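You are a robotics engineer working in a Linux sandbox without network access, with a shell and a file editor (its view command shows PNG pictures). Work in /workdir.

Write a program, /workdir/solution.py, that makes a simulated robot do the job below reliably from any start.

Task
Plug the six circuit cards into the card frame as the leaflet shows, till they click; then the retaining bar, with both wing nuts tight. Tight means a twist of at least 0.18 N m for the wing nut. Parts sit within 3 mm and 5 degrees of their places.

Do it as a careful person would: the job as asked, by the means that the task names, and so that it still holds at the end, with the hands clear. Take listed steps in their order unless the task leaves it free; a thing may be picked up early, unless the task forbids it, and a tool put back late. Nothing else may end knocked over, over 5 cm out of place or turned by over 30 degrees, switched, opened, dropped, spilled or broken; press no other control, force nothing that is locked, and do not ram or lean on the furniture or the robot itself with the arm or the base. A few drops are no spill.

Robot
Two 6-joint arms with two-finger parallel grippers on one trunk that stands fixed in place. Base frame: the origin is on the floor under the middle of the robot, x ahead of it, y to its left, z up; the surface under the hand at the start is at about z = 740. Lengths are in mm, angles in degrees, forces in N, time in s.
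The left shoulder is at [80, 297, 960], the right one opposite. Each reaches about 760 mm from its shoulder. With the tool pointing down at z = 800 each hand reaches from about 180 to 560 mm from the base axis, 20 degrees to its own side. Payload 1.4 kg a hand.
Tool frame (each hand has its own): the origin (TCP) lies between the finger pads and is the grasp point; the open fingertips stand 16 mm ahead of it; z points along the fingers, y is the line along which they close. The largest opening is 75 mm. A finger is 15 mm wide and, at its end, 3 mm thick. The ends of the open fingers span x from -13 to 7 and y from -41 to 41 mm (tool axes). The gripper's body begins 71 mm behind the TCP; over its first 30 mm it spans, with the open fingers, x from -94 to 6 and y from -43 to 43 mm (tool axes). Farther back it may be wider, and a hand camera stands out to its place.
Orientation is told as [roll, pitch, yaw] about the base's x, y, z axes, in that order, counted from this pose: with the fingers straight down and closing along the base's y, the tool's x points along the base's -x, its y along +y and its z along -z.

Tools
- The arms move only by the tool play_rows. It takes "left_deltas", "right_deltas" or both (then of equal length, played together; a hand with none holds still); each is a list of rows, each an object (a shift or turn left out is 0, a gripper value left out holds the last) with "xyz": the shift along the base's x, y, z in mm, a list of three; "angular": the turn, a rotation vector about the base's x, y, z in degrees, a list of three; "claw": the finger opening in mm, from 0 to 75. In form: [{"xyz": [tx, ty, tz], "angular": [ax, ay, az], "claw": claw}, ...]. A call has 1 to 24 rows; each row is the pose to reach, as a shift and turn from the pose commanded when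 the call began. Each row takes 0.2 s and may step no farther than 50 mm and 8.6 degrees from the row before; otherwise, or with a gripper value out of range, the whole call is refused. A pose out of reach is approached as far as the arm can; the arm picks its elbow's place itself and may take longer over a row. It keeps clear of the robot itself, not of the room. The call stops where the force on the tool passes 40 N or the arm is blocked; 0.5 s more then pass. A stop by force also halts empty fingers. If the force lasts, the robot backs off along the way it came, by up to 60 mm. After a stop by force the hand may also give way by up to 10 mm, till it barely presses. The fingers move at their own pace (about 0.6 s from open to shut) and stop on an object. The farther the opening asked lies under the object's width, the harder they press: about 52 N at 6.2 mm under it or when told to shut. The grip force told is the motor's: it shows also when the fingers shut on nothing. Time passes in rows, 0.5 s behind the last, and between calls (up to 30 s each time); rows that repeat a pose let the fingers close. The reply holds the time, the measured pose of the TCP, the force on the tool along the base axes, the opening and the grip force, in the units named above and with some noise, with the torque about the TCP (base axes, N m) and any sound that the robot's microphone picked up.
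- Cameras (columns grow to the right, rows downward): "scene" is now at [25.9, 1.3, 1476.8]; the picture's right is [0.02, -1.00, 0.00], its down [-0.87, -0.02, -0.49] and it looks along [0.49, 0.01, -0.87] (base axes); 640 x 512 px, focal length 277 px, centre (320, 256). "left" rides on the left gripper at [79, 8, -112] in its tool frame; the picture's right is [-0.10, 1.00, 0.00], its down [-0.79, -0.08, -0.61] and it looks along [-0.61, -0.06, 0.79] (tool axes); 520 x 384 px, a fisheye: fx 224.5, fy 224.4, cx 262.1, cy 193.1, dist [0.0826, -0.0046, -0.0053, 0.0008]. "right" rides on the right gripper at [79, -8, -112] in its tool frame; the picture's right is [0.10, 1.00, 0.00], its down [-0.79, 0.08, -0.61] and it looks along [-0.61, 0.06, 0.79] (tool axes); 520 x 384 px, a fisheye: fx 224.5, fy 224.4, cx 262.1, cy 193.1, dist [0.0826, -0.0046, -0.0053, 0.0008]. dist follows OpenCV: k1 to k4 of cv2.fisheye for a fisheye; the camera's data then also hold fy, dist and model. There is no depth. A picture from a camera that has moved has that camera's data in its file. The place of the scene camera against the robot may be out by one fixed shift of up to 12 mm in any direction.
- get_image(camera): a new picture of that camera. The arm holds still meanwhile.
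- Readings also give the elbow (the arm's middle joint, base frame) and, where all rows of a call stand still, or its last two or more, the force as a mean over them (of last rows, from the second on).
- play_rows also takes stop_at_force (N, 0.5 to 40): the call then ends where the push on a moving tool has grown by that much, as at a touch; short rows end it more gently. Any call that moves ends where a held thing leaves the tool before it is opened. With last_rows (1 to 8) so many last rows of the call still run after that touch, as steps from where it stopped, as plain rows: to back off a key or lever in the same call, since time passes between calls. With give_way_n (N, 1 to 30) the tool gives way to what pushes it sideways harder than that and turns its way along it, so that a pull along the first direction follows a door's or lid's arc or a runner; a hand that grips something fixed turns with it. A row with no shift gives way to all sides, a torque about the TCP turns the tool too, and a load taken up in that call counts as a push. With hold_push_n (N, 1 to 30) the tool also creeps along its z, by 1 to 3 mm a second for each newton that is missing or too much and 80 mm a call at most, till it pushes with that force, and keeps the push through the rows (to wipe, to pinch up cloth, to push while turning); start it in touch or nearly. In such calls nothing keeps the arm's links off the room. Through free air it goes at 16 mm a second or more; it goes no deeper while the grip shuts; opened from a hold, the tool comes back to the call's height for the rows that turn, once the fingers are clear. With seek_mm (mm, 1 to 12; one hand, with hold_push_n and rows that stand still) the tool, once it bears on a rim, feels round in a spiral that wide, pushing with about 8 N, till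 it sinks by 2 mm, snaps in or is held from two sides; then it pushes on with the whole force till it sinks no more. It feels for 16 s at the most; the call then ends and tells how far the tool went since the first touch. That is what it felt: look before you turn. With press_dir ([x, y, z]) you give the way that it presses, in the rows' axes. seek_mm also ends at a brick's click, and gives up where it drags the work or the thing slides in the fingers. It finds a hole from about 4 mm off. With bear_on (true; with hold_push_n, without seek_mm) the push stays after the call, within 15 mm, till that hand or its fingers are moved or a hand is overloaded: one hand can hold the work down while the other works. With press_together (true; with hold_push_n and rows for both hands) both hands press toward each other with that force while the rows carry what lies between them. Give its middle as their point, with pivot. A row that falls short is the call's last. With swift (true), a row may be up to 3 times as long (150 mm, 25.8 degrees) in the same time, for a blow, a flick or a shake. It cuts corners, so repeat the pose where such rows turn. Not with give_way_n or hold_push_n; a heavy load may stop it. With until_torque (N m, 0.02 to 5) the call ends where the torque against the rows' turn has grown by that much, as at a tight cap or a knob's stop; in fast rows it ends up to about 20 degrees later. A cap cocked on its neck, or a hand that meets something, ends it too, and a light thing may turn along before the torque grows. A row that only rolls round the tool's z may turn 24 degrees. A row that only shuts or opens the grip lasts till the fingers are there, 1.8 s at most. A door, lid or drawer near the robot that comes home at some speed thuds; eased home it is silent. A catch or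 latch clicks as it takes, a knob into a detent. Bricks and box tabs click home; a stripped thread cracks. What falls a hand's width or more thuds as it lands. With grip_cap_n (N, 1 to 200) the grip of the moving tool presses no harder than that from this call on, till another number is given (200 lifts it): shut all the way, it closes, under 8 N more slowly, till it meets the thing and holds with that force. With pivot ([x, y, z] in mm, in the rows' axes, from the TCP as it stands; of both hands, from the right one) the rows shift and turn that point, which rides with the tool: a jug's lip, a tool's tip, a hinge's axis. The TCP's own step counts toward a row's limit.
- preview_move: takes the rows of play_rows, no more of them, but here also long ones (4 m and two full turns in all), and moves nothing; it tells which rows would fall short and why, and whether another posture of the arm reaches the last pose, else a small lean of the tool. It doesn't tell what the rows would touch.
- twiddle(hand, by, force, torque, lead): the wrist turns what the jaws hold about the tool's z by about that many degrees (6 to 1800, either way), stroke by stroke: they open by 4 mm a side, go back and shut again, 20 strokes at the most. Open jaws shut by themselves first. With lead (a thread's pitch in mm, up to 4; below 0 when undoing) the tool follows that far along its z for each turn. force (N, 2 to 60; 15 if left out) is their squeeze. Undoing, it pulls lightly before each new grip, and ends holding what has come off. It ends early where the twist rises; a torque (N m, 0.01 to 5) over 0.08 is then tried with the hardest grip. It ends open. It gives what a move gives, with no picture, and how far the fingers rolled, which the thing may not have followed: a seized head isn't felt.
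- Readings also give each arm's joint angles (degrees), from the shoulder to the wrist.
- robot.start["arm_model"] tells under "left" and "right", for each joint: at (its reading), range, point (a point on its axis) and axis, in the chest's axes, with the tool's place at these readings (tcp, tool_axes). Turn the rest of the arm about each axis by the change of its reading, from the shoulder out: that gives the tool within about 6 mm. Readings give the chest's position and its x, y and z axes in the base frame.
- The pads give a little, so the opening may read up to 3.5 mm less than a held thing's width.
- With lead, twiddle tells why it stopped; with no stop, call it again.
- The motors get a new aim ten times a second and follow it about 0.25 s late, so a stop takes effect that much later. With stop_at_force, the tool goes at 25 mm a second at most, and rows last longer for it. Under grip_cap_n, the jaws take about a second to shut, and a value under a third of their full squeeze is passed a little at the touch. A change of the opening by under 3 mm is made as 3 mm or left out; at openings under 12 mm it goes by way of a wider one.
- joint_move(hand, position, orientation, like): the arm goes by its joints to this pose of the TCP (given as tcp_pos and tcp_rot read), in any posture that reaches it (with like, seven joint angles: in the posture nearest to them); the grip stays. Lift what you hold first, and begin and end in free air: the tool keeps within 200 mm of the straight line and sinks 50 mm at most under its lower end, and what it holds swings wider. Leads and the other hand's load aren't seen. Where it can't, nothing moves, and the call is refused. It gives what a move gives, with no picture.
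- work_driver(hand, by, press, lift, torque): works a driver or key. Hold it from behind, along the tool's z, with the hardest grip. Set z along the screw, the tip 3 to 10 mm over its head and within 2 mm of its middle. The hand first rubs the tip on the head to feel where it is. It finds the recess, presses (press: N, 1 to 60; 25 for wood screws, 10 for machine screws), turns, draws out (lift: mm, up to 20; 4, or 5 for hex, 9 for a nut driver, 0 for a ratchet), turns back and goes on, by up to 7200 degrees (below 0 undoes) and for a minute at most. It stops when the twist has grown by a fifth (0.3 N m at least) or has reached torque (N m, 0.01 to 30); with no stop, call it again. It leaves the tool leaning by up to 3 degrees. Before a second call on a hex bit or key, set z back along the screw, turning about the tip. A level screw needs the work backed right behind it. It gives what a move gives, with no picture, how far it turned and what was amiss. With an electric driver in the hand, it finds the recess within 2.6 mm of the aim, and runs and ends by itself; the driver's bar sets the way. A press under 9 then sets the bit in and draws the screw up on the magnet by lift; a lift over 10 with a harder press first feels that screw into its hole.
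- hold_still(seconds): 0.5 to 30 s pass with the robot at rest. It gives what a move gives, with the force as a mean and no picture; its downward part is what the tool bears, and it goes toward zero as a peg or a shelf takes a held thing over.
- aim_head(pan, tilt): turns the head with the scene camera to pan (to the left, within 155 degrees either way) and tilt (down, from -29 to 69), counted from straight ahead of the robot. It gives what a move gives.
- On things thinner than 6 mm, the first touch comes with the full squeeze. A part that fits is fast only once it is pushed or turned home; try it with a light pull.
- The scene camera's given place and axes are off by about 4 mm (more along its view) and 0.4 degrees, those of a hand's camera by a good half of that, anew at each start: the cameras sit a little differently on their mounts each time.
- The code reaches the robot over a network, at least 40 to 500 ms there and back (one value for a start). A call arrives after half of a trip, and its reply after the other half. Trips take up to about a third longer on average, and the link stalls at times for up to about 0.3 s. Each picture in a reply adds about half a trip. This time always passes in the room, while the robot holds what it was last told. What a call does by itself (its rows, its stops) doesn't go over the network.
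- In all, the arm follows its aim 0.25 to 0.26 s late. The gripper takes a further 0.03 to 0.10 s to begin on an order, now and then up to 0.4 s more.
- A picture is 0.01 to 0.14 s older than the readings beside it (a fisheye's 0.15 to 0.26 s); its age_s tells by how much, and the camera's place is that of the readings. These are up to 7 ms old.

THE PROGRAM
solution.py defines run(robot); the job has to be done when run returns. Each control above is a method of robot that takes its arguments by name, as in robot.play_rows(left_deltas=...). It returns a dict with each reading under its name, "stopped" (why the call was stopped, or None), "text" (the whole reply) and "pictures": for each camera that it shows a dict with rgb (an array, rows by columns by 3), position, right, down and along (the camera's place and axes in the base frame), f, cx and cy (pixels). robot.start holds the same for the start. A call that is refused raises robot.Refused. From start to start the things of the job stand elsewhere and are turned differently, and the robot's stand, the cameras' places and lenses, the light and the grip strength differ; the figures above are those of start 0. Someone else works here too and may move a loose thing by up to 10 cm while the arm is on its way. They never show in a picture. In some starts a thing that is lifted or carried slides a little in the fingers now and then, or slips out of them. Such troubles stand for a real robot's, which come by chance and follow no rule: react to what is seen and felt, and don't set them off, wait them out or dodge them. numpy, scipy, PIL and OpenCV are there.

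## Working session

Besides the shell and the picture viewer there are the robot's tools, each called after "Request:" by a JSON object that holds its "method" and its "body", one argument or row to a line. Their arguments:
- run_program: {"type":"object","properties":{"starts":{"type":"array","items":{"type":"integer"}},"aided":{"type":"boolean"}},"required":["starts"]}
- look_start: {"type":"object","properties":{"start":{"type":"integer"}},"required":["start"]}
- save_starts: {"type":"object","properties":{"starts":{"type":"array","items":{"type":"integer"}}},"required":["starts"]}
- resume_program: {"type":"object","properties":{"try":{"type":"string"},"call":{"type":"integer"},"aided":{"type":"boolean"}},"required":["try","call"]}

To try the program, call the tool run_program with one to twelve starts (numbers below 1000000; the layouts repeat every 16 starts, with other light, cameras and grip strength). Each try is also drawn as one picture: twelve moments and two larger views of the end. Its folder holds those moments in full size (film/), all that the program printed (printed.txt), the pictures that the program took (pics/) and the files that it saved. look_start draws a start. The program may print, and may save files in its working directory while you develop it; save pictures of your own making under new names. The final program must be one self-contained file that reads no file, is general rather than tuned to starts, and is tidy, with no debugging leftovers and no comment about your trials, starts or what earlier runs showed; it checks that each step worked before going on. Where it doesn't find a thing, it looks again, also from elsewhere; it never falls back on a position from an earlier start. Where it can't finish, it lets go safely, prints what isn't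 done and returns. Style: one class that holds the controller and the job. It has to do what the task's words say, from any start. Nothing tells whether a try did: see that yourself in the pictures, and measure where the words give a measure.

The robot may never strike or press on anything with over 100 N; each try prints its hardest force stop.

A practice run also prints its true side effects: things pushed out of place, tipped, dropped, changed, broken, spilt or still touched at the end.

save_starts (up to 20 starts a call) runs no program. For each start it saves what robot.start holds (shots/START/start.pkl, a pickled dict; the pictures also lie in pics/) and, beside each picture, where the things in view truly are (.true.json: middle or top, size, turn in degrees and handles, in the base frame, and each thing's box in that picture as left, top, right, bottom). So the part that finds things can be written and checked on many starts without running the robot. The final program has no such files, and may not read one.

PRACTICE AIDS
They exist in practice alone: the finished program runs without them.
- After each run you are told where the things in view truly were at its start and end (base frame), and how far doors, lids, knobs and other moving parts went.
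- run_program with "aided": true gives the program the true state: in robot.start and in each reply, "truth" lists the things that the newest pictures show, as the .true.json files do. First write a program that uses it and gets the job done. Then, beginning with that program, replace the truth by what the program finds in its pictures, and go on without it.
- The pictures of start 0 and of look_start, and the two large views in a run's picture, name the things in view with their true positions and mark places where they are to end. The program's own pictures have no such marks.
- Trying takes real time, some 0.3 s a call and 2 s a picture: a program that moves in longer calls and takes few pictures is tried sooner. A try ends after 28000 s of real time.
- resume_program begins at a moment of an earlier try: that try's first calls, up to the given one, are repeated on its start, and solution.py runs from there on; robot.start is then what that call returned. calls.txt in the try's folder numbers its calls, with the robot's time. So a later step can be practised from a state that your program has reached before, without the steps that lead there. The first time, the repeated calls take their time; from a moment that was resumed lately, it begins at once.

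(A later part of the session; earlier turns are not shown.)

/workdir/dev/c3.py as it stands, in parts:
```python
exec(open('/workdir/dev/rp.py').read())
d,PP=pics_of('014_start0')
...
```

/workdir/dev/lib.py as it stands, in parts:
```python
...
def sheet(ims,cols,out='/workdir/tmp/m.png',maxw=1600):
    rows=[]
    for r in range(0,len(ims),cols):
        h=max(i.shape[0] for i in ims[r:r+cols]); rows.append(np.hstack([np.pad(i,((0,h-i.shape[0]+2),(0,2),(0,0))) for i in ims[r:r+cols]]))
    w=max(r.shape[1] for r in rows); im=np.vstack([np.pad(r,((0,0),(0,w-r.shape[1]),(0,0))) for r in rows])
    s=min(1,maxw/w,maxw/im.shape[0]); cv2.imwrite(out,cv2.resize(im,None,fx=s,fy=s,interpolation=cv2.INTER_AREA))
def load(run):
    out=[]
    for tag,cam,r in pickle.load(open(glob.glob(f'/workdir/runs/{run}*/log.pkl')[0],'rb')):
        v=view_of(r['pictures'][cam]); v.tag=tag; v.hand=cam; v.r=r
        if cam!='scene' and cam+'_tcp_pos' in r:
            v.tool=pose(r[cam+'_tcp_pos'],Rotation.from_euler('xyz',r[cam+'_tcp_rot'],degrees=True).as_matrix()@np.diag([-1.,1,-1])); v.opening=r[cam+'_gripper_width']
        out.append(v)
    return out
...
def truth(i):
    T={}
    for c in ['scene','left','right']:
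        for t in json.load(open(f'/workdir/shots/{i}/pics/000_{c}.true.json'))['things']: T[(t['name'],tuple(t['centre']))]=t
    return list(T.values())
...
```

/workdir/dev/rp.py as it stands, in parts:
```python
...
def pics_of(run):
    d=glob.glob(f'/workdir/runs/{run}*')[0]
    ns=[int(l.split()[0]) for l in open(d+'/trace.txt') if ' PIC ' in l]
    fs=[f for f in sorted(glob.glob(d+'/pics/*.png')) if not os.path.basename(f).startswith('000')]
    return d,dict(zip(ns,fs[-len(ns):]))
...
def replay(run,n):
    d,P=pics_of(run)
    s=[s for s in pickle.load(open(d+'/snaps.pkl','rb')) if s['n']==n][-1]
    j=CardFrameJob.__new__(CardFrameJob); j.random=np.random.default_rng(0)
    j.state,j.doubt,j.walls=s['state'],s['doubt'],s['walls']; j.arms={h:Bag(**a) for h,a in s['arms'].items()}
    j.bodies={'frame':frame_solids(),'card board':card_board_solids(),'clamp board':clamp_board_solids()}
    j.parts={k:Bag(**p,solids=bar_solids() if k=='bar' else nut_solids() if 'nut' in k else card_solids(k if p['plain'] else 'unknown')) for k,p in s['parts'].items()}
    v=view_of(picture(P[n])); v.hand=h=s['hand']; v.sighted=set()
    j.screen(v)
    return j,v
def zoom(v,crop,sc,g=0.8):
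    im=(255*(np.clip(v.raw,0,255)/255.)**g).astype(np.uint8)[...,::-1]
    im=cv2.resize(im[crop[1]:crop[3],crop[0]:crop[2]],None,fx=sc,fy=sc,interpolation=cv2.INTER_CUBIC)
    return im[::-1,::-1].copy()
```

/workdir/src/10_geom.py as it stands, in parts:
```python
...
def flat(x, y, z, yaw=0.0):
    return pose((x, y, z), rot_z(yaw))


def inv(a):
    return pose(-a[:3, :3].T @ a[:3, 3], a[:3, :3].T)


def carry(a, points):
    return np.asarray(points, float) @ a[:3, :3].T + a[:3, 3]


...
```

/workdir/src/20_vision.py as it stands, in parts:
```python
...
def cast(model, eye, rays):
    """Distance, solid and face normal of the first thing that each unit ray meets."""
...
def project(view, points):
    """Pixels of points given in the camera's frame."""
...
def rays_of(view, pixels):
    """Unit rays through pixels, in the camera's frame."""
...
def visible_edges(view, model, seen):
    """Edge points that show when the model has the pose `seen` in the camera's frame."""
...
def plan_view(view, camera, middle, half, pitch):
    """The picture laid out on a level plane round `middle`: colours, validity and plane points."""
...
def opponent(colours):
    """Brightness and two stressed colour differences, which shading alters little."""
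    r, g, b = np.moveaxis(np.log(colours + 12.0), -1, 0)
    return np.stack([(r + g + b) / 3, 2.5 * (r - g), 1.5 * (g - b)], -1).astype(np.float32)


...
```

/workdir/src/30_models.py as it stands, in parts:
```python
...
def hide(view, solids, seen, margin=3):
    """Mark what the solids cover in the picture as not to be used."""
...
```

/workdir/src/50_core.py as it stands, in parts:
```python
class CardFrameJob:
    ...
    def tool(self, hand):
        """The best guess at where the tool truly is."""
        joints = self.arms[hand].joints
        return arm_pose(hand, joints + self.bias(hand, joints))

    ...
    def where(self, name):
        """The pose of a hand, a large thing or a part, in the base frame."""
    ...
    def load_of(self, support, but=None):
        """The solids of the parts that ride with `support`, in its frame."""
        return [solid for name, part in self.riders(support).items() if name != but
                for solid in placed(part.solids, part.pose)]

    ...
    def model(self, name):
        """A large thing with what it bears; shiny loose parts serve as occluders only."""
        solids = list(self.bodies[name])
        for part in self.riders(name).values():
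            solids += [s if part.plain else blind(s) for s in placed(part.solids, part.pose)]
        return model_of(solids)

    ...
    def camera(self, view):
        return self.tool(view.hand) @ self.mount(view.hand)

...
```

Request:
{"method": "run_program", "body": {
  "starts": [16,18,19,21,25,27,28,30,31,38],
  "aided": true
}}

```text
start 16: the program ran to its end; ended at 34 s after 17 calls; force stops 0; side effects: none; picture: runs/017_start16/film.png
truly, at the start (base frame, mm): card frame middle [412.0, 32.0, 804.0], turned -55.0 degrees; retaining bar middle [398.0, -212.0, 765.0], turned -4.0 degrees; yellow circuit card middle [421.0, 290.0, 789.0], turned -88.0 degrees; blue circuit card middle [303.0, 237.0, 789.0], turned -88.0 degrees; red circuit card middle [423.0, 246.0, 789.0], turned 92.0 degrees; white circuit card middle [300.0, 337.0, 789.0], turned -88.0 degrees; green circuit card middle [420.0, 340.0, 789.0], turned -88.0 degrees; black circuit card middle [301.0, 287.0, 789.0], turned -88.0 degrees; wing nut middle [309.0, -161.0, 756.0], turned 174.0 degrees; wing nut middle [502.0, -302.0, 756.0], turned -125.0 degrees; slotted board middle [391.0, 292.0, 753.0], turned -88.0 degrees; clamp board middle [395.0, -247.0, 751.0], turned -94.0 degrees
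truly, at the end (base frame, mm): card frame middle [412.0, 32.0, 804.0], turned -55.0 degrees; retaining bar middle [398.0, -212.0, 765.0], turned -4.0 degrees; yellow circuit card middle [421.0, 290.0, 789.0], turned -88.0 degrees; blue circuit card middle [303.0, 237.0, 789.0], turned -88.0 degrees; red circuit card middle [423.0, 246.0, 789.0], turned 92.0 degrees; white circuit card middle [300.0, 337.0, 789.0], turned -88.0 degrees; green circuit card middle [420.0, 340.0, 789.0], turned -88.0 degrees; black circuit card middle [301.0, 287.0, 789.0], turned -88.0 degrees; wing nut middle [309.0, -161.0, 756.0], turned 174.0 degrees; wing nut middle [502.0, -302.0, 756.0], turned -125.0 degrees; clamp board middle [395.0, -247.0, 751.0], turned -94.0 degrees; putty tin middle [470.0, -475.0, 757.0], turned -100.0 degrees; record brush middle [565.0, -475.0, 759.0], turned -8.0 degrees; fluid bottle middle [655.0, -480.0, 782.0], turned -90.0 degrees; control unit leaflet middle [719.0, 25.0, 873.0], turned -88.0 degrees; slotted board middle [391.0, 292.0, 753.0], turned -88.0 degrees

start 18: the program ran to its end; ended at 35 s after 17 calls; force stops 0; side effects: none; picture: runs/017_start18/film.png
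truly, at the start (base frame, mm): card frame middle [442.0, 33.0, 804.0], turned -131.0 degrees; retaining bar middle [478.0, -201.0, 765.0], turned -5.0 degrees; yellow circuit card middle [521.0, 274.0, 789.0], turned -91.0 degrees; blue circuit card middle [400.0, 228.0, 789.0], turned -91.0 degrees; red circuit card middle [520.0, 230.0, 789.0], turned 89.0 degrees; white circuit card middle [402.0, 328.0, 789.0], turned -91.0 degrees; green circuit card middle [522.0, 324.0, 789.0], turned -91.0 degrees; black circuit card middle [401.0, 278.0, 789.0], turned -91.0 degrees; wing nut middle [517.0, -160.0, 756.0], turned -137.0 degrees; wing nut middle [334.0, -309.0, 756.0], turned -123.0 degrees; slotted board middle [491.0, 278.0, 753.0], turned -91.0 degrees; clamp board middle [476.0, -236.0, 751.0], turned -95.0 degrees
truly, at the end (base frame, mm): card frame middle [442.0, 33.0, 804.0], turned -131.0 degrees; retaining bar middle [478.0, -201.0, 765.0], turned -5.0 degrees; yellow circuit card middle [521.0, 274.0, 789.0], turned -91.0 degrees; blue circuit card middle [400.0, 228.0, 789.0], turned -91.0 degrees; red circuit card middle [520.0, 230.0, 789.0], turned 89.0 degrees; white circuit card middle [402.0, 328.0, 789.0], turned -91.0 degrees; green circuit card middle [522.0, 324.0, 789.0], turned -91.0 degrees; black circuit card middle [401.0, 278.0, 789.0], turned -91.0 degrees; wing nut middle [517.0, -160.0, 756.0], turned -137.0 degrees; wing nut middle [334.0, -309.0, 756.0], turned -123.0 degrees; clamp board middle [476.0, -236.0, 751.0], turned -95.0 degrees; putty tin middle [570.0, -475.0, 757.0], turned -100.0 degrees; record brush middle [665.0, -475.0, 759.0], turned -8.0 degrees; slotted board middle [491.0, 278.0, 753.0], turned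 -91.0 degrees; fluid bottle middle [755.0, -480.0, 782.0], turned -90.0 degrees

start 19: the program ran to its end; ended at 44 s after 21 calls; force stops 0; side effects: none; picture: runs/017_start19/film.png
truly, at the start (base frame, mm): card frame middle [495.0, -63.0, 804.0], turned -50.0 degrees; retaining bar middle [496.0, -290.0, 765.0], turned -6.0 degrees; yellow circuit card middle [519.0, 184.0, 789.0], turned -87.0 degrees; blue circuit card middle [401.0, 128.0, 789.0], turned -87.0 degrees; red circuit card middle [521.0, 139.0, 789.0], turned 93.0 degrees; white circuit card middle [396.0, 228.0, 789.0], turned -87.0 degrees; green circuit card middle [516.0, 234.0, 789.0], turned -87.0 degrees; black circuit card middle [399.0, 178.0, 789.0], turned -87.0 degrees; wing nut middle [490.0, -209.0, 746.0], turned -1.0 degrees; wing nut middle [522.0, -401.0, 756.0], turned -1.0 degrees; slotted board middle [489.0, 185.0, 753.0], turned -87.0 degrees; clamp board middle [493.0, -324.0, 751.0], turned -96.0 degrees; putty tin middle [570.0, -575.0, 757.0], turned -100.0 degrees
truly, at the end (base frame, mm): card frame middle [495.0, -63.0, 804.0], turned -50.0 degrees; retaining bar middle [496.0, -290.0, 765.0], turned -6.0 degrees; yellow circuit card middle [519.0, 184.0, 789.0], turned -87.0 degrees; blue circuit card middle [401.0, 128.0, 789.0], turned -87.0 degrees; red circuit card middle [521.0, 139.0, 789.0], turned 93.0 degrees; white circuit card middle [396.0, 228.0, 789.0], turned -87.0 degrees; green circuit card middle [516.0, 234.0, 789.0], turned -87.0 degrees; black circuit card middle [399.0, 178.0, 789.0], turned -87.0 degrees; wing nut middle [490.0, -209.0, 746.0], turned -1.0 degrees; wing nut middle [522.0, -401.0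, 756.0], turned -1.0 degrees; clamp board middle [493.0, -324.0, 751.0], turned -96.0 degrees; putty tin middle [570.0, -575.0, 757.0], turned -100.0 degrees; record brush middle [665.0, -575.0, 759.0], turned -8.0 degrees; fluid bottle middle [755.0, -580.0, 782.0], turned -90.0 degrees; wooden case middle [675.0, -740.0, 755.0], turned -90.0 degrees; control unit leaflet middle [814.0, -54.0, 873.0], turned -87.0 degrees

start 21: the program ran to its end; ended at 38 s after 21 calls; force stops 0; side effects: none; picture: runs/017_start21/film.png
truly, at the start (base frame, mm): card frame middle [304.0, 74.0, 804.0], turned -33.0 degrees; retaining bar middle [350.0, -126.0, 765.0], turned -4.0 degrees; yellow circuit card middle [346.0, 316.0, 789.0], turned -89.0 degrees; blue circuit card middle [228.0, 263.0, 789.0], turned -89.0 degrees; red circuit card middle [347.0, 271.0, 789.0], turned 91.0 degrees; white circuit card middle [225.0, 363.0, 789.0], turned -89.0 degrees; green circuit card middle [345.0, 366.0, 789.0], turned -89.0 degrees; black circuit card middle [226.0, 313.0, 789.0], turned -89.0 degrees; wing nut middle [187.0, -162.0, 749.0], turned 33.0 degrees; wing nut middle [269.0, -230.0, 756.0], turned 70.0 degrees; slotted board middle [316.0, 318.0, 753.0], turned -89.0 degrees; clamp board middle [348.0, -161.0, 751.0], turned -94.0 degrees; control unit leaflet middle [648.0, 72.0, 873.0], turned -94.0 degrees
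truly, at the end (base frame, mm): card frame middle [304.0, 74.0, 804.0], turned -33.0 degrees; retaining bar middle [350.0, -126.0, 765.0], turned -4.0 degrees; yellow circuit card middle [346.0, 316.0, 789.0], turned -89.0 degrees; blue circuit card middle [228.0, 263.0, 789.0], turned -89.0 degrees; red circuit card middle [347.0, 271.0, 789.0], turned 91.0 degrees; white circuit card middle [225.0, 363.0, 789.0], turned -89.0 degrees; green circuit card middle [345.0, 366.0, 789.0], turned -89.0 degrees; black circuit card middle [226.0, 313.0, 789.0], turned -89.0 degrees; wing nut middle [187.0, -162.0, 749.0], turned 33.0 degrees; wing nut middle [269.0, -230.0, 756.0], turned 70.0 degrees; clamp board middle [348.0, -161.0, 751.0], turned -94.0 degrees; putty tin middle [420.0, -425.0, 757.0], turned -100.0 degrees; record brush middle [515.0, -425.0, 759.0], turned -8.0 degrees; slotted board middle [316.0, 318.0, 753.0], turned -89.0 degrees; fluid bottle middle [605.0, -430.0, 782.0], turned -90.0 degrees; control unit leaflet middle [648.0, 72.0, 873.0], turned -94.0 degrees
the right arm is held up on its way

start 25: the program ran to its end; ended at 34 s after 17 calls; force stops 0; side effects: none; picture: runs/017_start25/film.png
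truly, at the start (base frame, mm): card frame middle [452.0, 140.0, 804.0], turned -175.0 degrees; retaining bar middle [490.0, -135.0, 765.0], turned 0.0 degrees; yellow circuit card middle [527.0, 319.0, 789.0], turned -92.0 degrees; blue circuit card middle [405.0, 273.0, 789.0], turned -92.0 degrees; red circuit card middle [525.0, 275.0, 789.0], turned 88.0 degrees; white circuit card middle [408.0, 373.0, 789.0], turned -92.0 degrees; green circuit card middle [528.0, 369.0, 789.0], turned -92.0 degrees; black circuit card middle [407.0, 323.0, 789.0], turned -92.0 degrees; wing nut middle [329.0, -181.0, 749.0], turned 137.0 degrees; wing nut middle [432.0, -79.0, 749.0], turned -40.0 degrees; slotted board middle [497.0, 323.0, 753.0], turned -92.0 degrees; clamp board middle [490.0, -170.0, 751.0], turned -90.0 degrees
truly, at the end (base frame, mm): card frame middle [452.0, 140.0, 804.0], turned -175.0 degrees; retaining bar middle [490.0, -135.0, 765.0], turned 0.0 degrees; yellow circuit card middle [527.0, 319.0, 789.0], turned -92.0 degrees; blue circuit card middle [405.0, 273.0, 789.0], turned -92.0 degrees; red circuit card middle [525.0, 275.0, 789.0], turned 88.0 degrees; white circuit card middle [408.0, 373.0, 789.0], turned -92.0 degrees; green circuit card middle [528.0, 369.0, 789.0], turned -92.0 degrees; black circuit card middle [407.0, 323.0, 789.0], turned -92.0 degrees; wing nut middle [329.0, -181.0, 749.0], turned 137.0 degrees; wing nut middle [432.0, -79.0, 749.0], turned -40.0 degrees; clamp board middle [490.0, -170.0, 751.0], turned -90.0 degrees; slotted board middle [497.0, 323.0, 753.0], turned -92.0 degrees; putty tin middle [570.0, -425.0, 757.0], turned -100.0 degrees; control unit leaflet middle [802.0, 148.0, 873.0], turned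 -88.0 degrees; record brush middle [665.0, -425.0, 759.0], turned -8.0 degrees

start 27: the program ran to its end; ended at 39 s after 17 calls; force stops 0; side effects: none; picture: runs/017_start27/film.png
truly, at the start (base frame, mm): card frame middle [527.0, -30.0, 804.0], turned -9.0 degrees; retaining bar middle [518.0, -281.0, 765.0], turned 6.0 degrees; yellow circuit card middle [562.0, 170.0, 789.0], turned -85.0 degrees; blue circuit card middle [447.0, 109.0, 789.0], turned -85.0 degrees; red circuit card middle [566.0, 126.0, 789.0], turned 95.0 degrees; white circuit card middle [438.0, 209.0, 789.0], turned -85.0 degrees; green circuit card middle [557.0, 220.0, 789.0], turned -85.0 degrees; black circuit card middle [443.0, 159.0, 789.0], turned -85.0 degrees; wing nut middle [491.0, -387.0, 756.0], turned -146.0 degrees; wing nut middle [518.0, -237.0, 756.0], turned -97.0 degrees; clamp board middle [521.0, -316.0, 751.0], turned -84.0 degrees
truly, at the end (base frame, mm): card frame middle [527.0, -30.0, 804.0], turned -9.0 degrees; retaining bar middle [518.0, -281.0, 765.0], turned 6.0 degrees; yellow circuit card middle [562.0, 170.0, 789.0], turned -85.0 degrees; blue circuit card middle [447.0, 109.0, 789.0], turned -85.0 degrees; red circuit card middle [566.0, 126.0, 789.0], turned 95.0 degrees; white circuit card middle [438.0, 209.0, 789.0], turned -85.0 degrees; green circuit card middle [557.0, 220.0, 789.0], turned -85.0 degrees; black circuit card middle [443.0, 159.0, 789.0], turned -85.0 degrees; wing nut middle [491.0, -387.0, 756.0], turned -146.0 degrees; wing nut middle [518.0, -237.0, 756.0], turned -97.0 degrees; clamp board middle [521.0, -316.0, 751.0], turned -84.0 degrees; control unit leaflet middle [865.0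, -117.0, 873.0], turned -80.0 degrees; putty tin middle [620.0, -575.0, 757.0], turned -100.0 degrees; slotted board middle [532.0, 170.0, 753.0], turned -85.0 degrees; record brush middle [715.0, -575.0, 759.0], turned -8.0 degrees

start 28: the program ran to its end; ended at 33 s after 17 calls; force stops 0; side effects: none; picture: runs/017_start28/film.png
truly, at the start (base frame, mm): card frame middle [365.0, -87.0, 804.0], turned -23.0 degrees; retaining bar middle [396.0, -302.0, 765.0], turned -4.0 degrees; yellow circuit card middle [412.0, 152.0, 789.0], turned -92.0 degrees; blue circuit card middle [291.0, 106.0, 789.0], turned -92.0 degrees; red circuit card middle [411.0, 107.0, 789.0], turned 88.0 degrees; white circuit card middle [294.0, 206.0, 789.0], turned -92.0 degrees; green circuit card middle [414.0, 202.0, 789.0], turned -92.0 degrees; black circuit card middle [292.0, 156.0, 789.0], turned -92.0 degrees; wing nut middle [292.0, -419.0, 750.0], turned -163.0 degrees; wing nut middle [368.0, -346.0, 756.0], turned -55.0 degrees; slotted board middle [382.0, 156.0, 753.0], turned -92.0 degrees; clamp board middle [394.0, -337.0, 751.0], turned -94.0 degrees; control unit leaflet middle [699.0, -171.0, 873.0], turned -96.0 degrees
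truly, at the end (base frame, mm): card frame middle [365.0, -87.0, 804.0], turned -23.0 degrees; retaining bar middle [396.0, -302.0, 765.0], turned -4.0 degrees; yellow circuit card middle [412.0, 152.0, 789.0], turned -92.0 degrees; blue circuit card middle [291.0, 106.0, 789.0], turned -92.0 degrees; red circuit card middle [411.0, 107.0, 789.0], turned 88.0 degrees; white circuit card middle [294.0, 206.0, 789.0], turned -92.0 degrees; green circuit card middle [414.0, 202.0, 789.0], turned -92.0 degrees; black circuit card middle [292.0, 156.0, 789.0], turned -92.0 degrees; wing nut middle [292.0, -419.0, 750.0], turned -163.0 degrees; wing nut middle [368.0, -346.0, 756.0], turned -55.0 degrees; clamp board middle [394.0, -337.0, 751.0], turned -94.0 degrees; putty tin middle [470.0, -575.0, 757.0], turned -100.0 degrees; record brush middle [565.0, -575.0, 759.0], turned -8.0 degrees; control unit leaflet middle [699.0, -171.0, 873.0], turned -96.0 degrees; fluid bottle middle [655.0, -580.0, 782.0], turned -90.0 degrees

start 30: the program ran to its end; ended at 34 s after 17 calls; force stops 0; side effects: none; picture: runs/017_start30/film.png
truly, at the start (base frame, mm): card frame middle [469.0, -125.0, 804.0], turned -9.0 degrees; retaining bar middle [482.0, -310.0, 765.0], turned -5.0 degrees; yellow circuit card middle [506.0, 96.0, 789.0], turned -94.0 degrees; blue circuit card middle [383.0, 55.0, 789.0], turned -94.0 degrees; red circuit card middle [503.0, 52.0, 789.0], turned 86.0 degrees; white circuit card middle [390.0, 155.0, 789.0], turned -94.0 degrees; green circuit card middle [509.0, 146.0, 789.0], turned -94.0 degrees; black circuit card middle [386.0, 105.0, 789.0], turned -94.0 degrees; wing nut middle [497.0, -424.0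, 756.0], turned -111.0 degrees; wing nut middle [548.0, -391.0, 756.0], turned 27.0 degrees; clamp board middle [479.0, -345.0, 751.0], turned -95.0 degrees; putty tin middle [570.0, -625.0, 757.0], turned -100.0 degrees; slotted board middle [476.0, 101.0, 753.0], turned -94.0 degrees
truly, at the end (base frame, mm): card frame middle [469.0, -125.0, 804.0], turned -9.0 degrees; retaining bar middle [482.0, -310.0, 765.0], turned -5.0 degrees; yellow circuit card middle [506.0, 96.0, 789.0], turned -94.0 degrees; blue circuit card middle [383.0, 55.0, 789.0], turned -94.0 degrees; red circuit card middle [503.0, 52.0, 789.0], turned 86.0 degrees; white circuit card middle [390.0, 155.0, 789.0], turned -94.0 degrees; green circuit card middle [509.0, 146.0, 789.0], turned -94.0 degrees; black circuit card middle [386.0, 105.0, 789.0], turned -94.0 degrees; wing nut middle [497.0, -424.0, 756.0], turned -111.0 degrees; wing nut middle [548.0, -391.0, 756.0], turned 27.0 degrees; clamp board middle [479.0, -345.0, 751.0], turned -95.0 degrees; putty tin middle [570.0, -625.0, 757.0], turned -100.0 degrees; record brush middle [665.0, -625.0, 759.0], turned -8.0 degrees; control unit leaflet middle [808.0, -191.0, 873.0], turned -82.0 degrees; fluid bottle middle [755.0, -630.0, 782.0], turned -90.0 degrees; wooden case middle [675.0, -790.0, 755.0], turned -90.0 degrees

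start 31: the program ran to its end; ended at 34 s after 17 calls; force stops 0; side effects: none; picture: runs/017_start31/film.png
truly, at the start (base frame, mm): card frame middle [427.0, 31.0, 804.0], turned -70.0 degrees; retaining bar middle [446.0, -214.0, 765.0], turned 3.0 degrees; yellow circuit card middle [464.0, 289.0, 789.0], turned -91.0 degrees; blue circuit card middle [343.0, 240.0, 789.0], turned -91.0 degrees; red circuit card middle [463.0, 244.0, 789.0], turned 89.0 degrees; white circuit card middle [345.0, 340.0, 789.0], turned -91.0 degrees; green circuit card middle [465.0, 339.0, 789.0], turned -91.0 degrees; black circuit card middle [344.0, 290.0, 789.0], turned -91.0 degrees; wing nut middle [350.0, -173.0, 756.0], turned 168.0 degrees; wing nut middle [306.0, -308.0, 756.0], turned 59.0 degrees; slotted board middle [434.0, 292.0, 753.0], turned -91.0 degrees; clamp board middle [448.0, -249.0, 751.0], turned -87.0 degrees
truly, at the end (base frame, mm): card frame middle [427.0, 31.0, 804.0], turned -70.0 degrees; retaining bar middle [446.0, -214.0, 765.0], turned 3.0 degrees; yellow circuit card middle [464.0, 289.0, 789.0], turned -91.0 degrees; blue circuit card middle [343.0, 240.0, 789.0], turned -91.0 degrees; red circuit card middle [463.0, 244.0, 789.0], turned 89.0 degrees; white circuit card middle [345.0, 340.0, 789.0], turned -91.0 degrees; green circuit card middle [465.0, 339.0, 789.0], turned -91.0 degrees; black circuit card middle [344.0, 290.0, 789.0], turned -91.0 degrees; wing nut middle [350.0, -173.0, 756.0], turned 168.0 degrees; wing nut middle [306.0, -308.0, 756.0], turned 59.0 degrees; clamp board middle [448.0, -249.0, 751.0], turned -87.0 degrees; putty tin middle [520.0, -475.0, 757.0], turned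 -100.0 degrees; record brush middle [615.0, -475.0, 759.0], turned -8.0 degrees; slotted board middle [434.0, 292.0, 753.0], turned -91.0 degrees; fluid bottle middle [705.0, -480.0, 782.0], turned -90.0 degrees

start 38: the program ran to its end; ended at 36 s after 17 calls; force stops 0; side effects: none; picture: runs/017_start38/film.png
truly, at the start (base frame, mm): card frame middle [395.0, 10.0, 804.0], turned 162.0 degrees; retaining bar middle [367.0, -281.0, 765.0], turned 6.0 degrees; yellow circuit card middle [416.0, 236.0, 789.0], turned -92.0 degrees; blue circuit card middle [294.0, 190.0, 789.0], turned -92.0 degrees; red circuit card middle [414.0, 191.0, 789.0], turned 88.0 degrees; white circuit card middle [298.0, 290.0, 789.0], turned -92.0 degrees; green circuit card middle [418.0, 286.0, 789.0], turned -92.0 degrees; black circuit card middle [296.0, 240.0, 789.0], turned -92.0 degrees; wing nut middle [475.0, -330.0, 756.0], turned 104.0 degrees; wing nut middle [303.0, -244.0, 756.0], turned 85.0 degrees; slotted board middle [386.0, 239.0, 753.0], turned -92.0 degrees; clamp board middle [370.0, -316.0, 751.0], turned -84.0 degrees; control unit leaflet middle [676.0, -66.0, 873.0], turned -85.0 degrees
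truly, at the end (base frame, mm): card frame middle [395.0, 10.0, 804.0], turned 162.0 degrees; retaining bar middle [367.0, -281.0, 765.0], turned 6.0 degrees; yellow circuit card middle [416.0, 236.0, 789.0], turned -92.0 degrees; blue circuit card middle [294.0, 190.0, 789.0], turned -92.0 degrees; red circuit card middle [414.0, 191.0, 789.0], turned 88.0 degrees; white circuit card middle [298.0, 290.0, 789.0], turned -92.0 degrees; green circuit card middle [418.0, 286.0, 789.0], turned -92.0 degrees; black circuit card middle [296.0, 240.0, 789.0], turned -92.0 degrees; wing nut middle [475.0, -330.0, 756.0], turned 104.0 degrees; wing nut middle [303.0, -244.0, 756.0], turned 85.0 degrees; clamp board middle [370.0, -316.0, 751.0], turned -84.0 degrees; putty tin middle [470.0, -525.0, 757.0], turned -100.0 degrees; control unit leaflet middle [676.0, -66.0, 873.0], turned -85.0 degrees; record brush middle [565.0, -525.0, 759.0], turned -8.0 degrees; slotted board middle [386.0, 239.0, 753.0], turned -92.0 degrees
```

```bash
cd /workdir && grep -h -E "TEXT|route -[1-9]|regain" runs/017_start{19,21}/trace.txt | cut -c1-220; grep -h overview runs/017*/trace.txt | awk '{print $4,$5,$6}' | sort | awk '{printf "%s; ",$0}'; cat > dev/nutdata.py <<'EOF'
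exec(open('/workdir/dev/rp.py').read())
def nutdata():
    out=[]
    for d in sorted(glob.glob('/workdir/runs/017_*')):
        run=os.path.basename(d); _,PP=pics_of(run); S=pickle.load(open(d+'/snaps.pkl','rb'))
        nuts=pickle.load(open(d+'/nuts.pkl','rb')); JV=[replay(run,s['n']) for s in S]
        far=[(j,v) for j,v in JV if j.tool('right')[2,3]>860]
        for t in nuts:
            c=np.array(t['centre']); near=[(j,v) for j,v in JV if j.tool('right')[2,3]<860 and norm(j.tool('right')[:2,3]-c[:2])<50]
            out.append(Bag(run=run,t=t,c=c,far=far,near=near))
    return out
EOF
cat > tmp/a.py <<'EOF'
exec(open('/workdir/dev/nutdata.py').read())
ims=[]
for n in nutdata():
    for j,v in n.near[-2:]:
        p=project(v,carry(inv(j.camera(v)),n.c)).astype(int)
        im=zoom(v,(p[0]-34,max(p[1]-30,0),p[0]+34,p[1]+30),2.9); cv2.putText(im,n.run[9:]+' t%d'%n.t['tilt'],(3,14),0,.5,(0,255,0),1); ims.append(im)
sheet(ims,8)
EOF
python3 tmp/a.py
```

```text
12 27s TEXT right hand out of reach, approached as far as the arm can: row 7 (row 7: the arm would meet the robot's body; short by 5.0 mm and 8.0 degrees)
14 29s TEXT right hand out of reach, approached as far as the arm can: row 1 (row 1: the arm would meet the robot's body; short by 3.0 mm and 6.0 degrees)
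16 30s TEXT right hand out of reach, approached as far as the arm can: row 1 (row 1: the arm would meet the robot's body; short by 4.0 mm and 8.0 degrees)
card board 0.38; card board 0.40; card board 0.42; card board 0.48; card board 0.51; card board 0.51; card board 0.53; card board 0.53; card board 0.54; card board 0.56; card board 0.57; card board 0.60; clamp board 0.48; clamp board 0.54; clamp board 0.60; clamp board 0.68; clamp board 0.69; clamp board 0.76; clamp board 0.77; clamp board 0.78; clamp board 0.80; clamp board 0.81; frame 0.71 [535.; frame 0.73 [460.; frame 0.75 [403.5; frame 0.76 [440.; frame 0.77 [; frame 0.79 [305.; frame 0.79 [370.; frame 0.79 [490.; frame 0.82 [410.; frame 0.82 [420.; 
```

View /workdir/tmp/m.png

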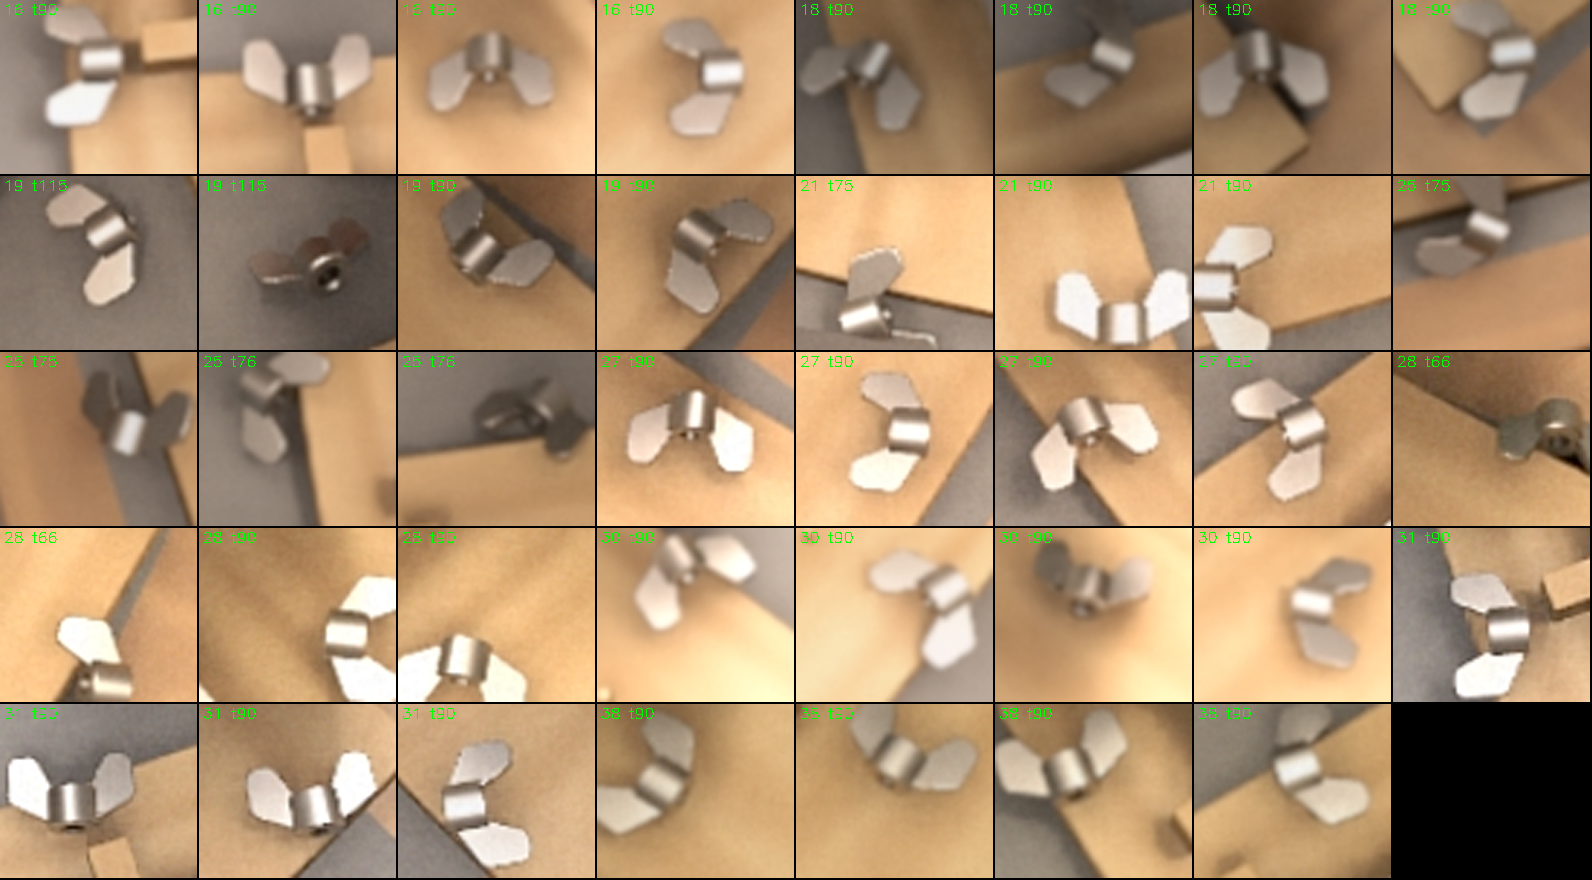

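```bash
cd /workdir && cat > src/25_search.py <<'EOF'
def specks(view, camera, middle, half):
    """Places on a level plane where something small stands out, as (strength, point)."""
    colours, valid, points = plan_view(view, camera, middle, half, 1.5)
    padded = cv2.inpaint(np.clip(colours, 0, 255).astype(np.uint8), (valid < 1).astype(np.uint8), 1,
                         cv2.INPAINT_NS)
    backdrop = opponent(cv2.medianBlur(padded, 31).astype(np.float32))
    odd = np.clip(norm(opponent(colours) - backdrop, axis=2) - 0.1, 0, 0.35) * valid
    strength = cv2.GaussianBlur(odd, (0, 0), 4.5) / 0.35
    peaks = (strength == cv2.dilate(strength, np.ones((21, 21)))) & (strength > 0.06)
    return sorted(zip(strength[peaks].tolist(), points[peaks]), key=lambda speck: -speck[0])


def edge_maps(view):
    """How much each pixel looks like an edge, for eight directions of the edge's normal."""
    smooth = np.log(cv2.GaussianBlur(view.image, (0, 0), 0.8) + 15)
    down, across = np.gradient(smooth, axis=(0, 1))
    maps = []
    for angle in np.arange(8) * np.pi / 8:
        c, s = np.cos(angle), np.sin(angle)
        slope = np.maximum(norm(c * across + s * down, axis=2) - 0.7 * norm(c * down - s * across, axis=2), 0)
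        maps.append(slope ** 2 / (slope ** 2 + 0.07 ** 2) * view.free)
    return np.array(maps, np.float32)


def outline_scores(view, maps, model, camera, where, shifts):
    """How well the picture shows a model's outline, for each of some small shifts of it."""
    seen = inv(camera) @ where
    index, pixels, normals = visible_edges(view, model, seen)
    if len(index) < 12:
        return np.zeros(len(shifts))
    rays = [rays_of(view, pixels + side * normals) @ seen[:3, :3] for side in (-0.8, 0.8)]
    inside = [cast(model, inv(seen)[:3, 3], ray)[1] >= 0 for ray in rays]
    rim = inside[0] != inside[1]
    middle = carry(where, model.points.mean(0))
    moves = project(view, carry(inv(camera), middle + shifts)) - project(view, carry(inv(camera), middle))
    columns, rows = np.round(pixels[rim] + moves[:, None]).astype(int).T
    direction = np.round(np.arctan2(normals[rim, 1], normals[rim, 0]) * 8 / np.pi).astype(int) % 8
    found = maps[direction[:, None], rows.clip(0, maps.shape[1] - 1), columns.clip(0, maps.shape[2] - 1)]
    return found.sum(0) / (rim.sum() + 12)


EOF
cat > tmp/a.py <<'EOF'
exec(open('/workdir/dev/nutdata.py').read())
D=nutdata(); ims=[]
def cands(j,v):
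    w=Bag(**{**vars(v.beyond),'free':v.beyond.free.copy()}); cam=j.camera(v); B=j.where('clamp board')
    hide(w,[s for s in j.bodies['clamp board'] if s.colour=='strip']+j.load_of('clamp board'),inv(cam)@B,2)
    hide(w,j.bodies['frame'][1:]+j.load_of('frame'),inv(cam)@j.where('frame'),3)
    out=specks(w,cam,carry(B,(0,0,13)),260)
    return [(s,p) for s,p in out if (np.abs(carry(inv(B),p)[:2])<(150,200)).all()]
for k in range(0,len(D),2):
    n=D[k]
    for j,v in n.far[:2]:
        B=j.where('clamp board'); i=int(n.run[9:])%16; b=[t for t in truth(i) if t['name']=='clamp board'][0]; Bt=flat(*b['centre'][:2],740,b['yaw'])
        cs=[carry(B@inv(Bt),m.c) for m in D[k:k+2]]
        print(n.run[9:],' '.join('%.2f%s'%(s,''.join('*%d(%.0f)'%(q,norm(p[:2]-c[:2])) for q,c in enumerate(cs) if norm(p[:2]-c[:2])<20)) for s,p in cands(j,v)[:7]))
EOF
time python3 tmp/a.py
```

```text
16 0.76*1(3) 0.56*0(5) 0.51 0.41 0.41 0.10 0.10
16 0.73*1(2) 0.53 0.49 0.14 0.07 0.07
18 0.54 0.51 0.49*0(5) 0.48 0.39 0.27 0.10
18 0.66*0(5) 0.48 0.44 0.10 0.08 0.06
19 0.85 0.60*1(8) 0.51 0.43*0(11) 0.26 0.24 0.19
19 0.77*1(1) 0.52 0.38*0(13) 0.38 0.23 0.15 0.12
21 0.84 0.73*0(1) 0.66 0.65*1(4) 0.50 0.47 0.07
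21 0.82 0.68 0.42 0.40 0.12 0.12 0.11
25 0.70 0.64 0.61 0.61 0.60 0.59 0.49
25 0.68 0.63 0.49 0.08
27 0.83 0.77*0(4) 0.61*1(3) 0.41 0.21 0.13 0.08
27 0.85 0.65*1(2) 0.48 0.47 0.18 0.10 0.06
28 0.71*1(2) 0.67*0(2) 0.52 0.42 0.41 0.20 0.14
28 0.53 0.53 0.41 0.17*1(12) 0.15 0.15 0.12
30 0.57*1(2) 0.54*0(1) 0.18 0.17 0.10 0.09 0.09
30 0.71*1(3) 0.60*0(4) 0.47 0.35 0.31 0.16 0.12
31 0.85 0.76*1(6) 0.62*0(1) 0.51 0.18 0.13 0.08
31 0.51 0.51 0.12 0.11 0.09
38 0.64*1(1) 0.59*0(4) 0.37 0.21 0.15 0.14 0.07
38 0.65*0(2) 0.52 0.48 0.08 0.06
real	0m3.136s
user	0m3.074s
sys	0m0.289s
```

```bash
cd /workdir && cat >> tmp/a.py <<'EOF'
ims=[]
for k in (2,8,4):
    for j,v in D[k].far[:2]:
        im=zoom(v,(0,0,520,300),1.5,1).copy(); cam=j.camera(v)
        for s,p in cands(j,v)[:8]:
            q=(np.array([520,300])-project(v,carry(inv(cam),p)))*1.5; cv2.circle(im,tuple(q.astype(int)),16,(0,255,0),1); cv2.putText(im,'%.2f'%s,tuple(q.astype(int)+14),0,.45,(0,255,0),1)
        ims.append(im)
sheet(ims,2)
EOF
python3 tmp/a.py >/dev/null
```

```text
(no output)
```

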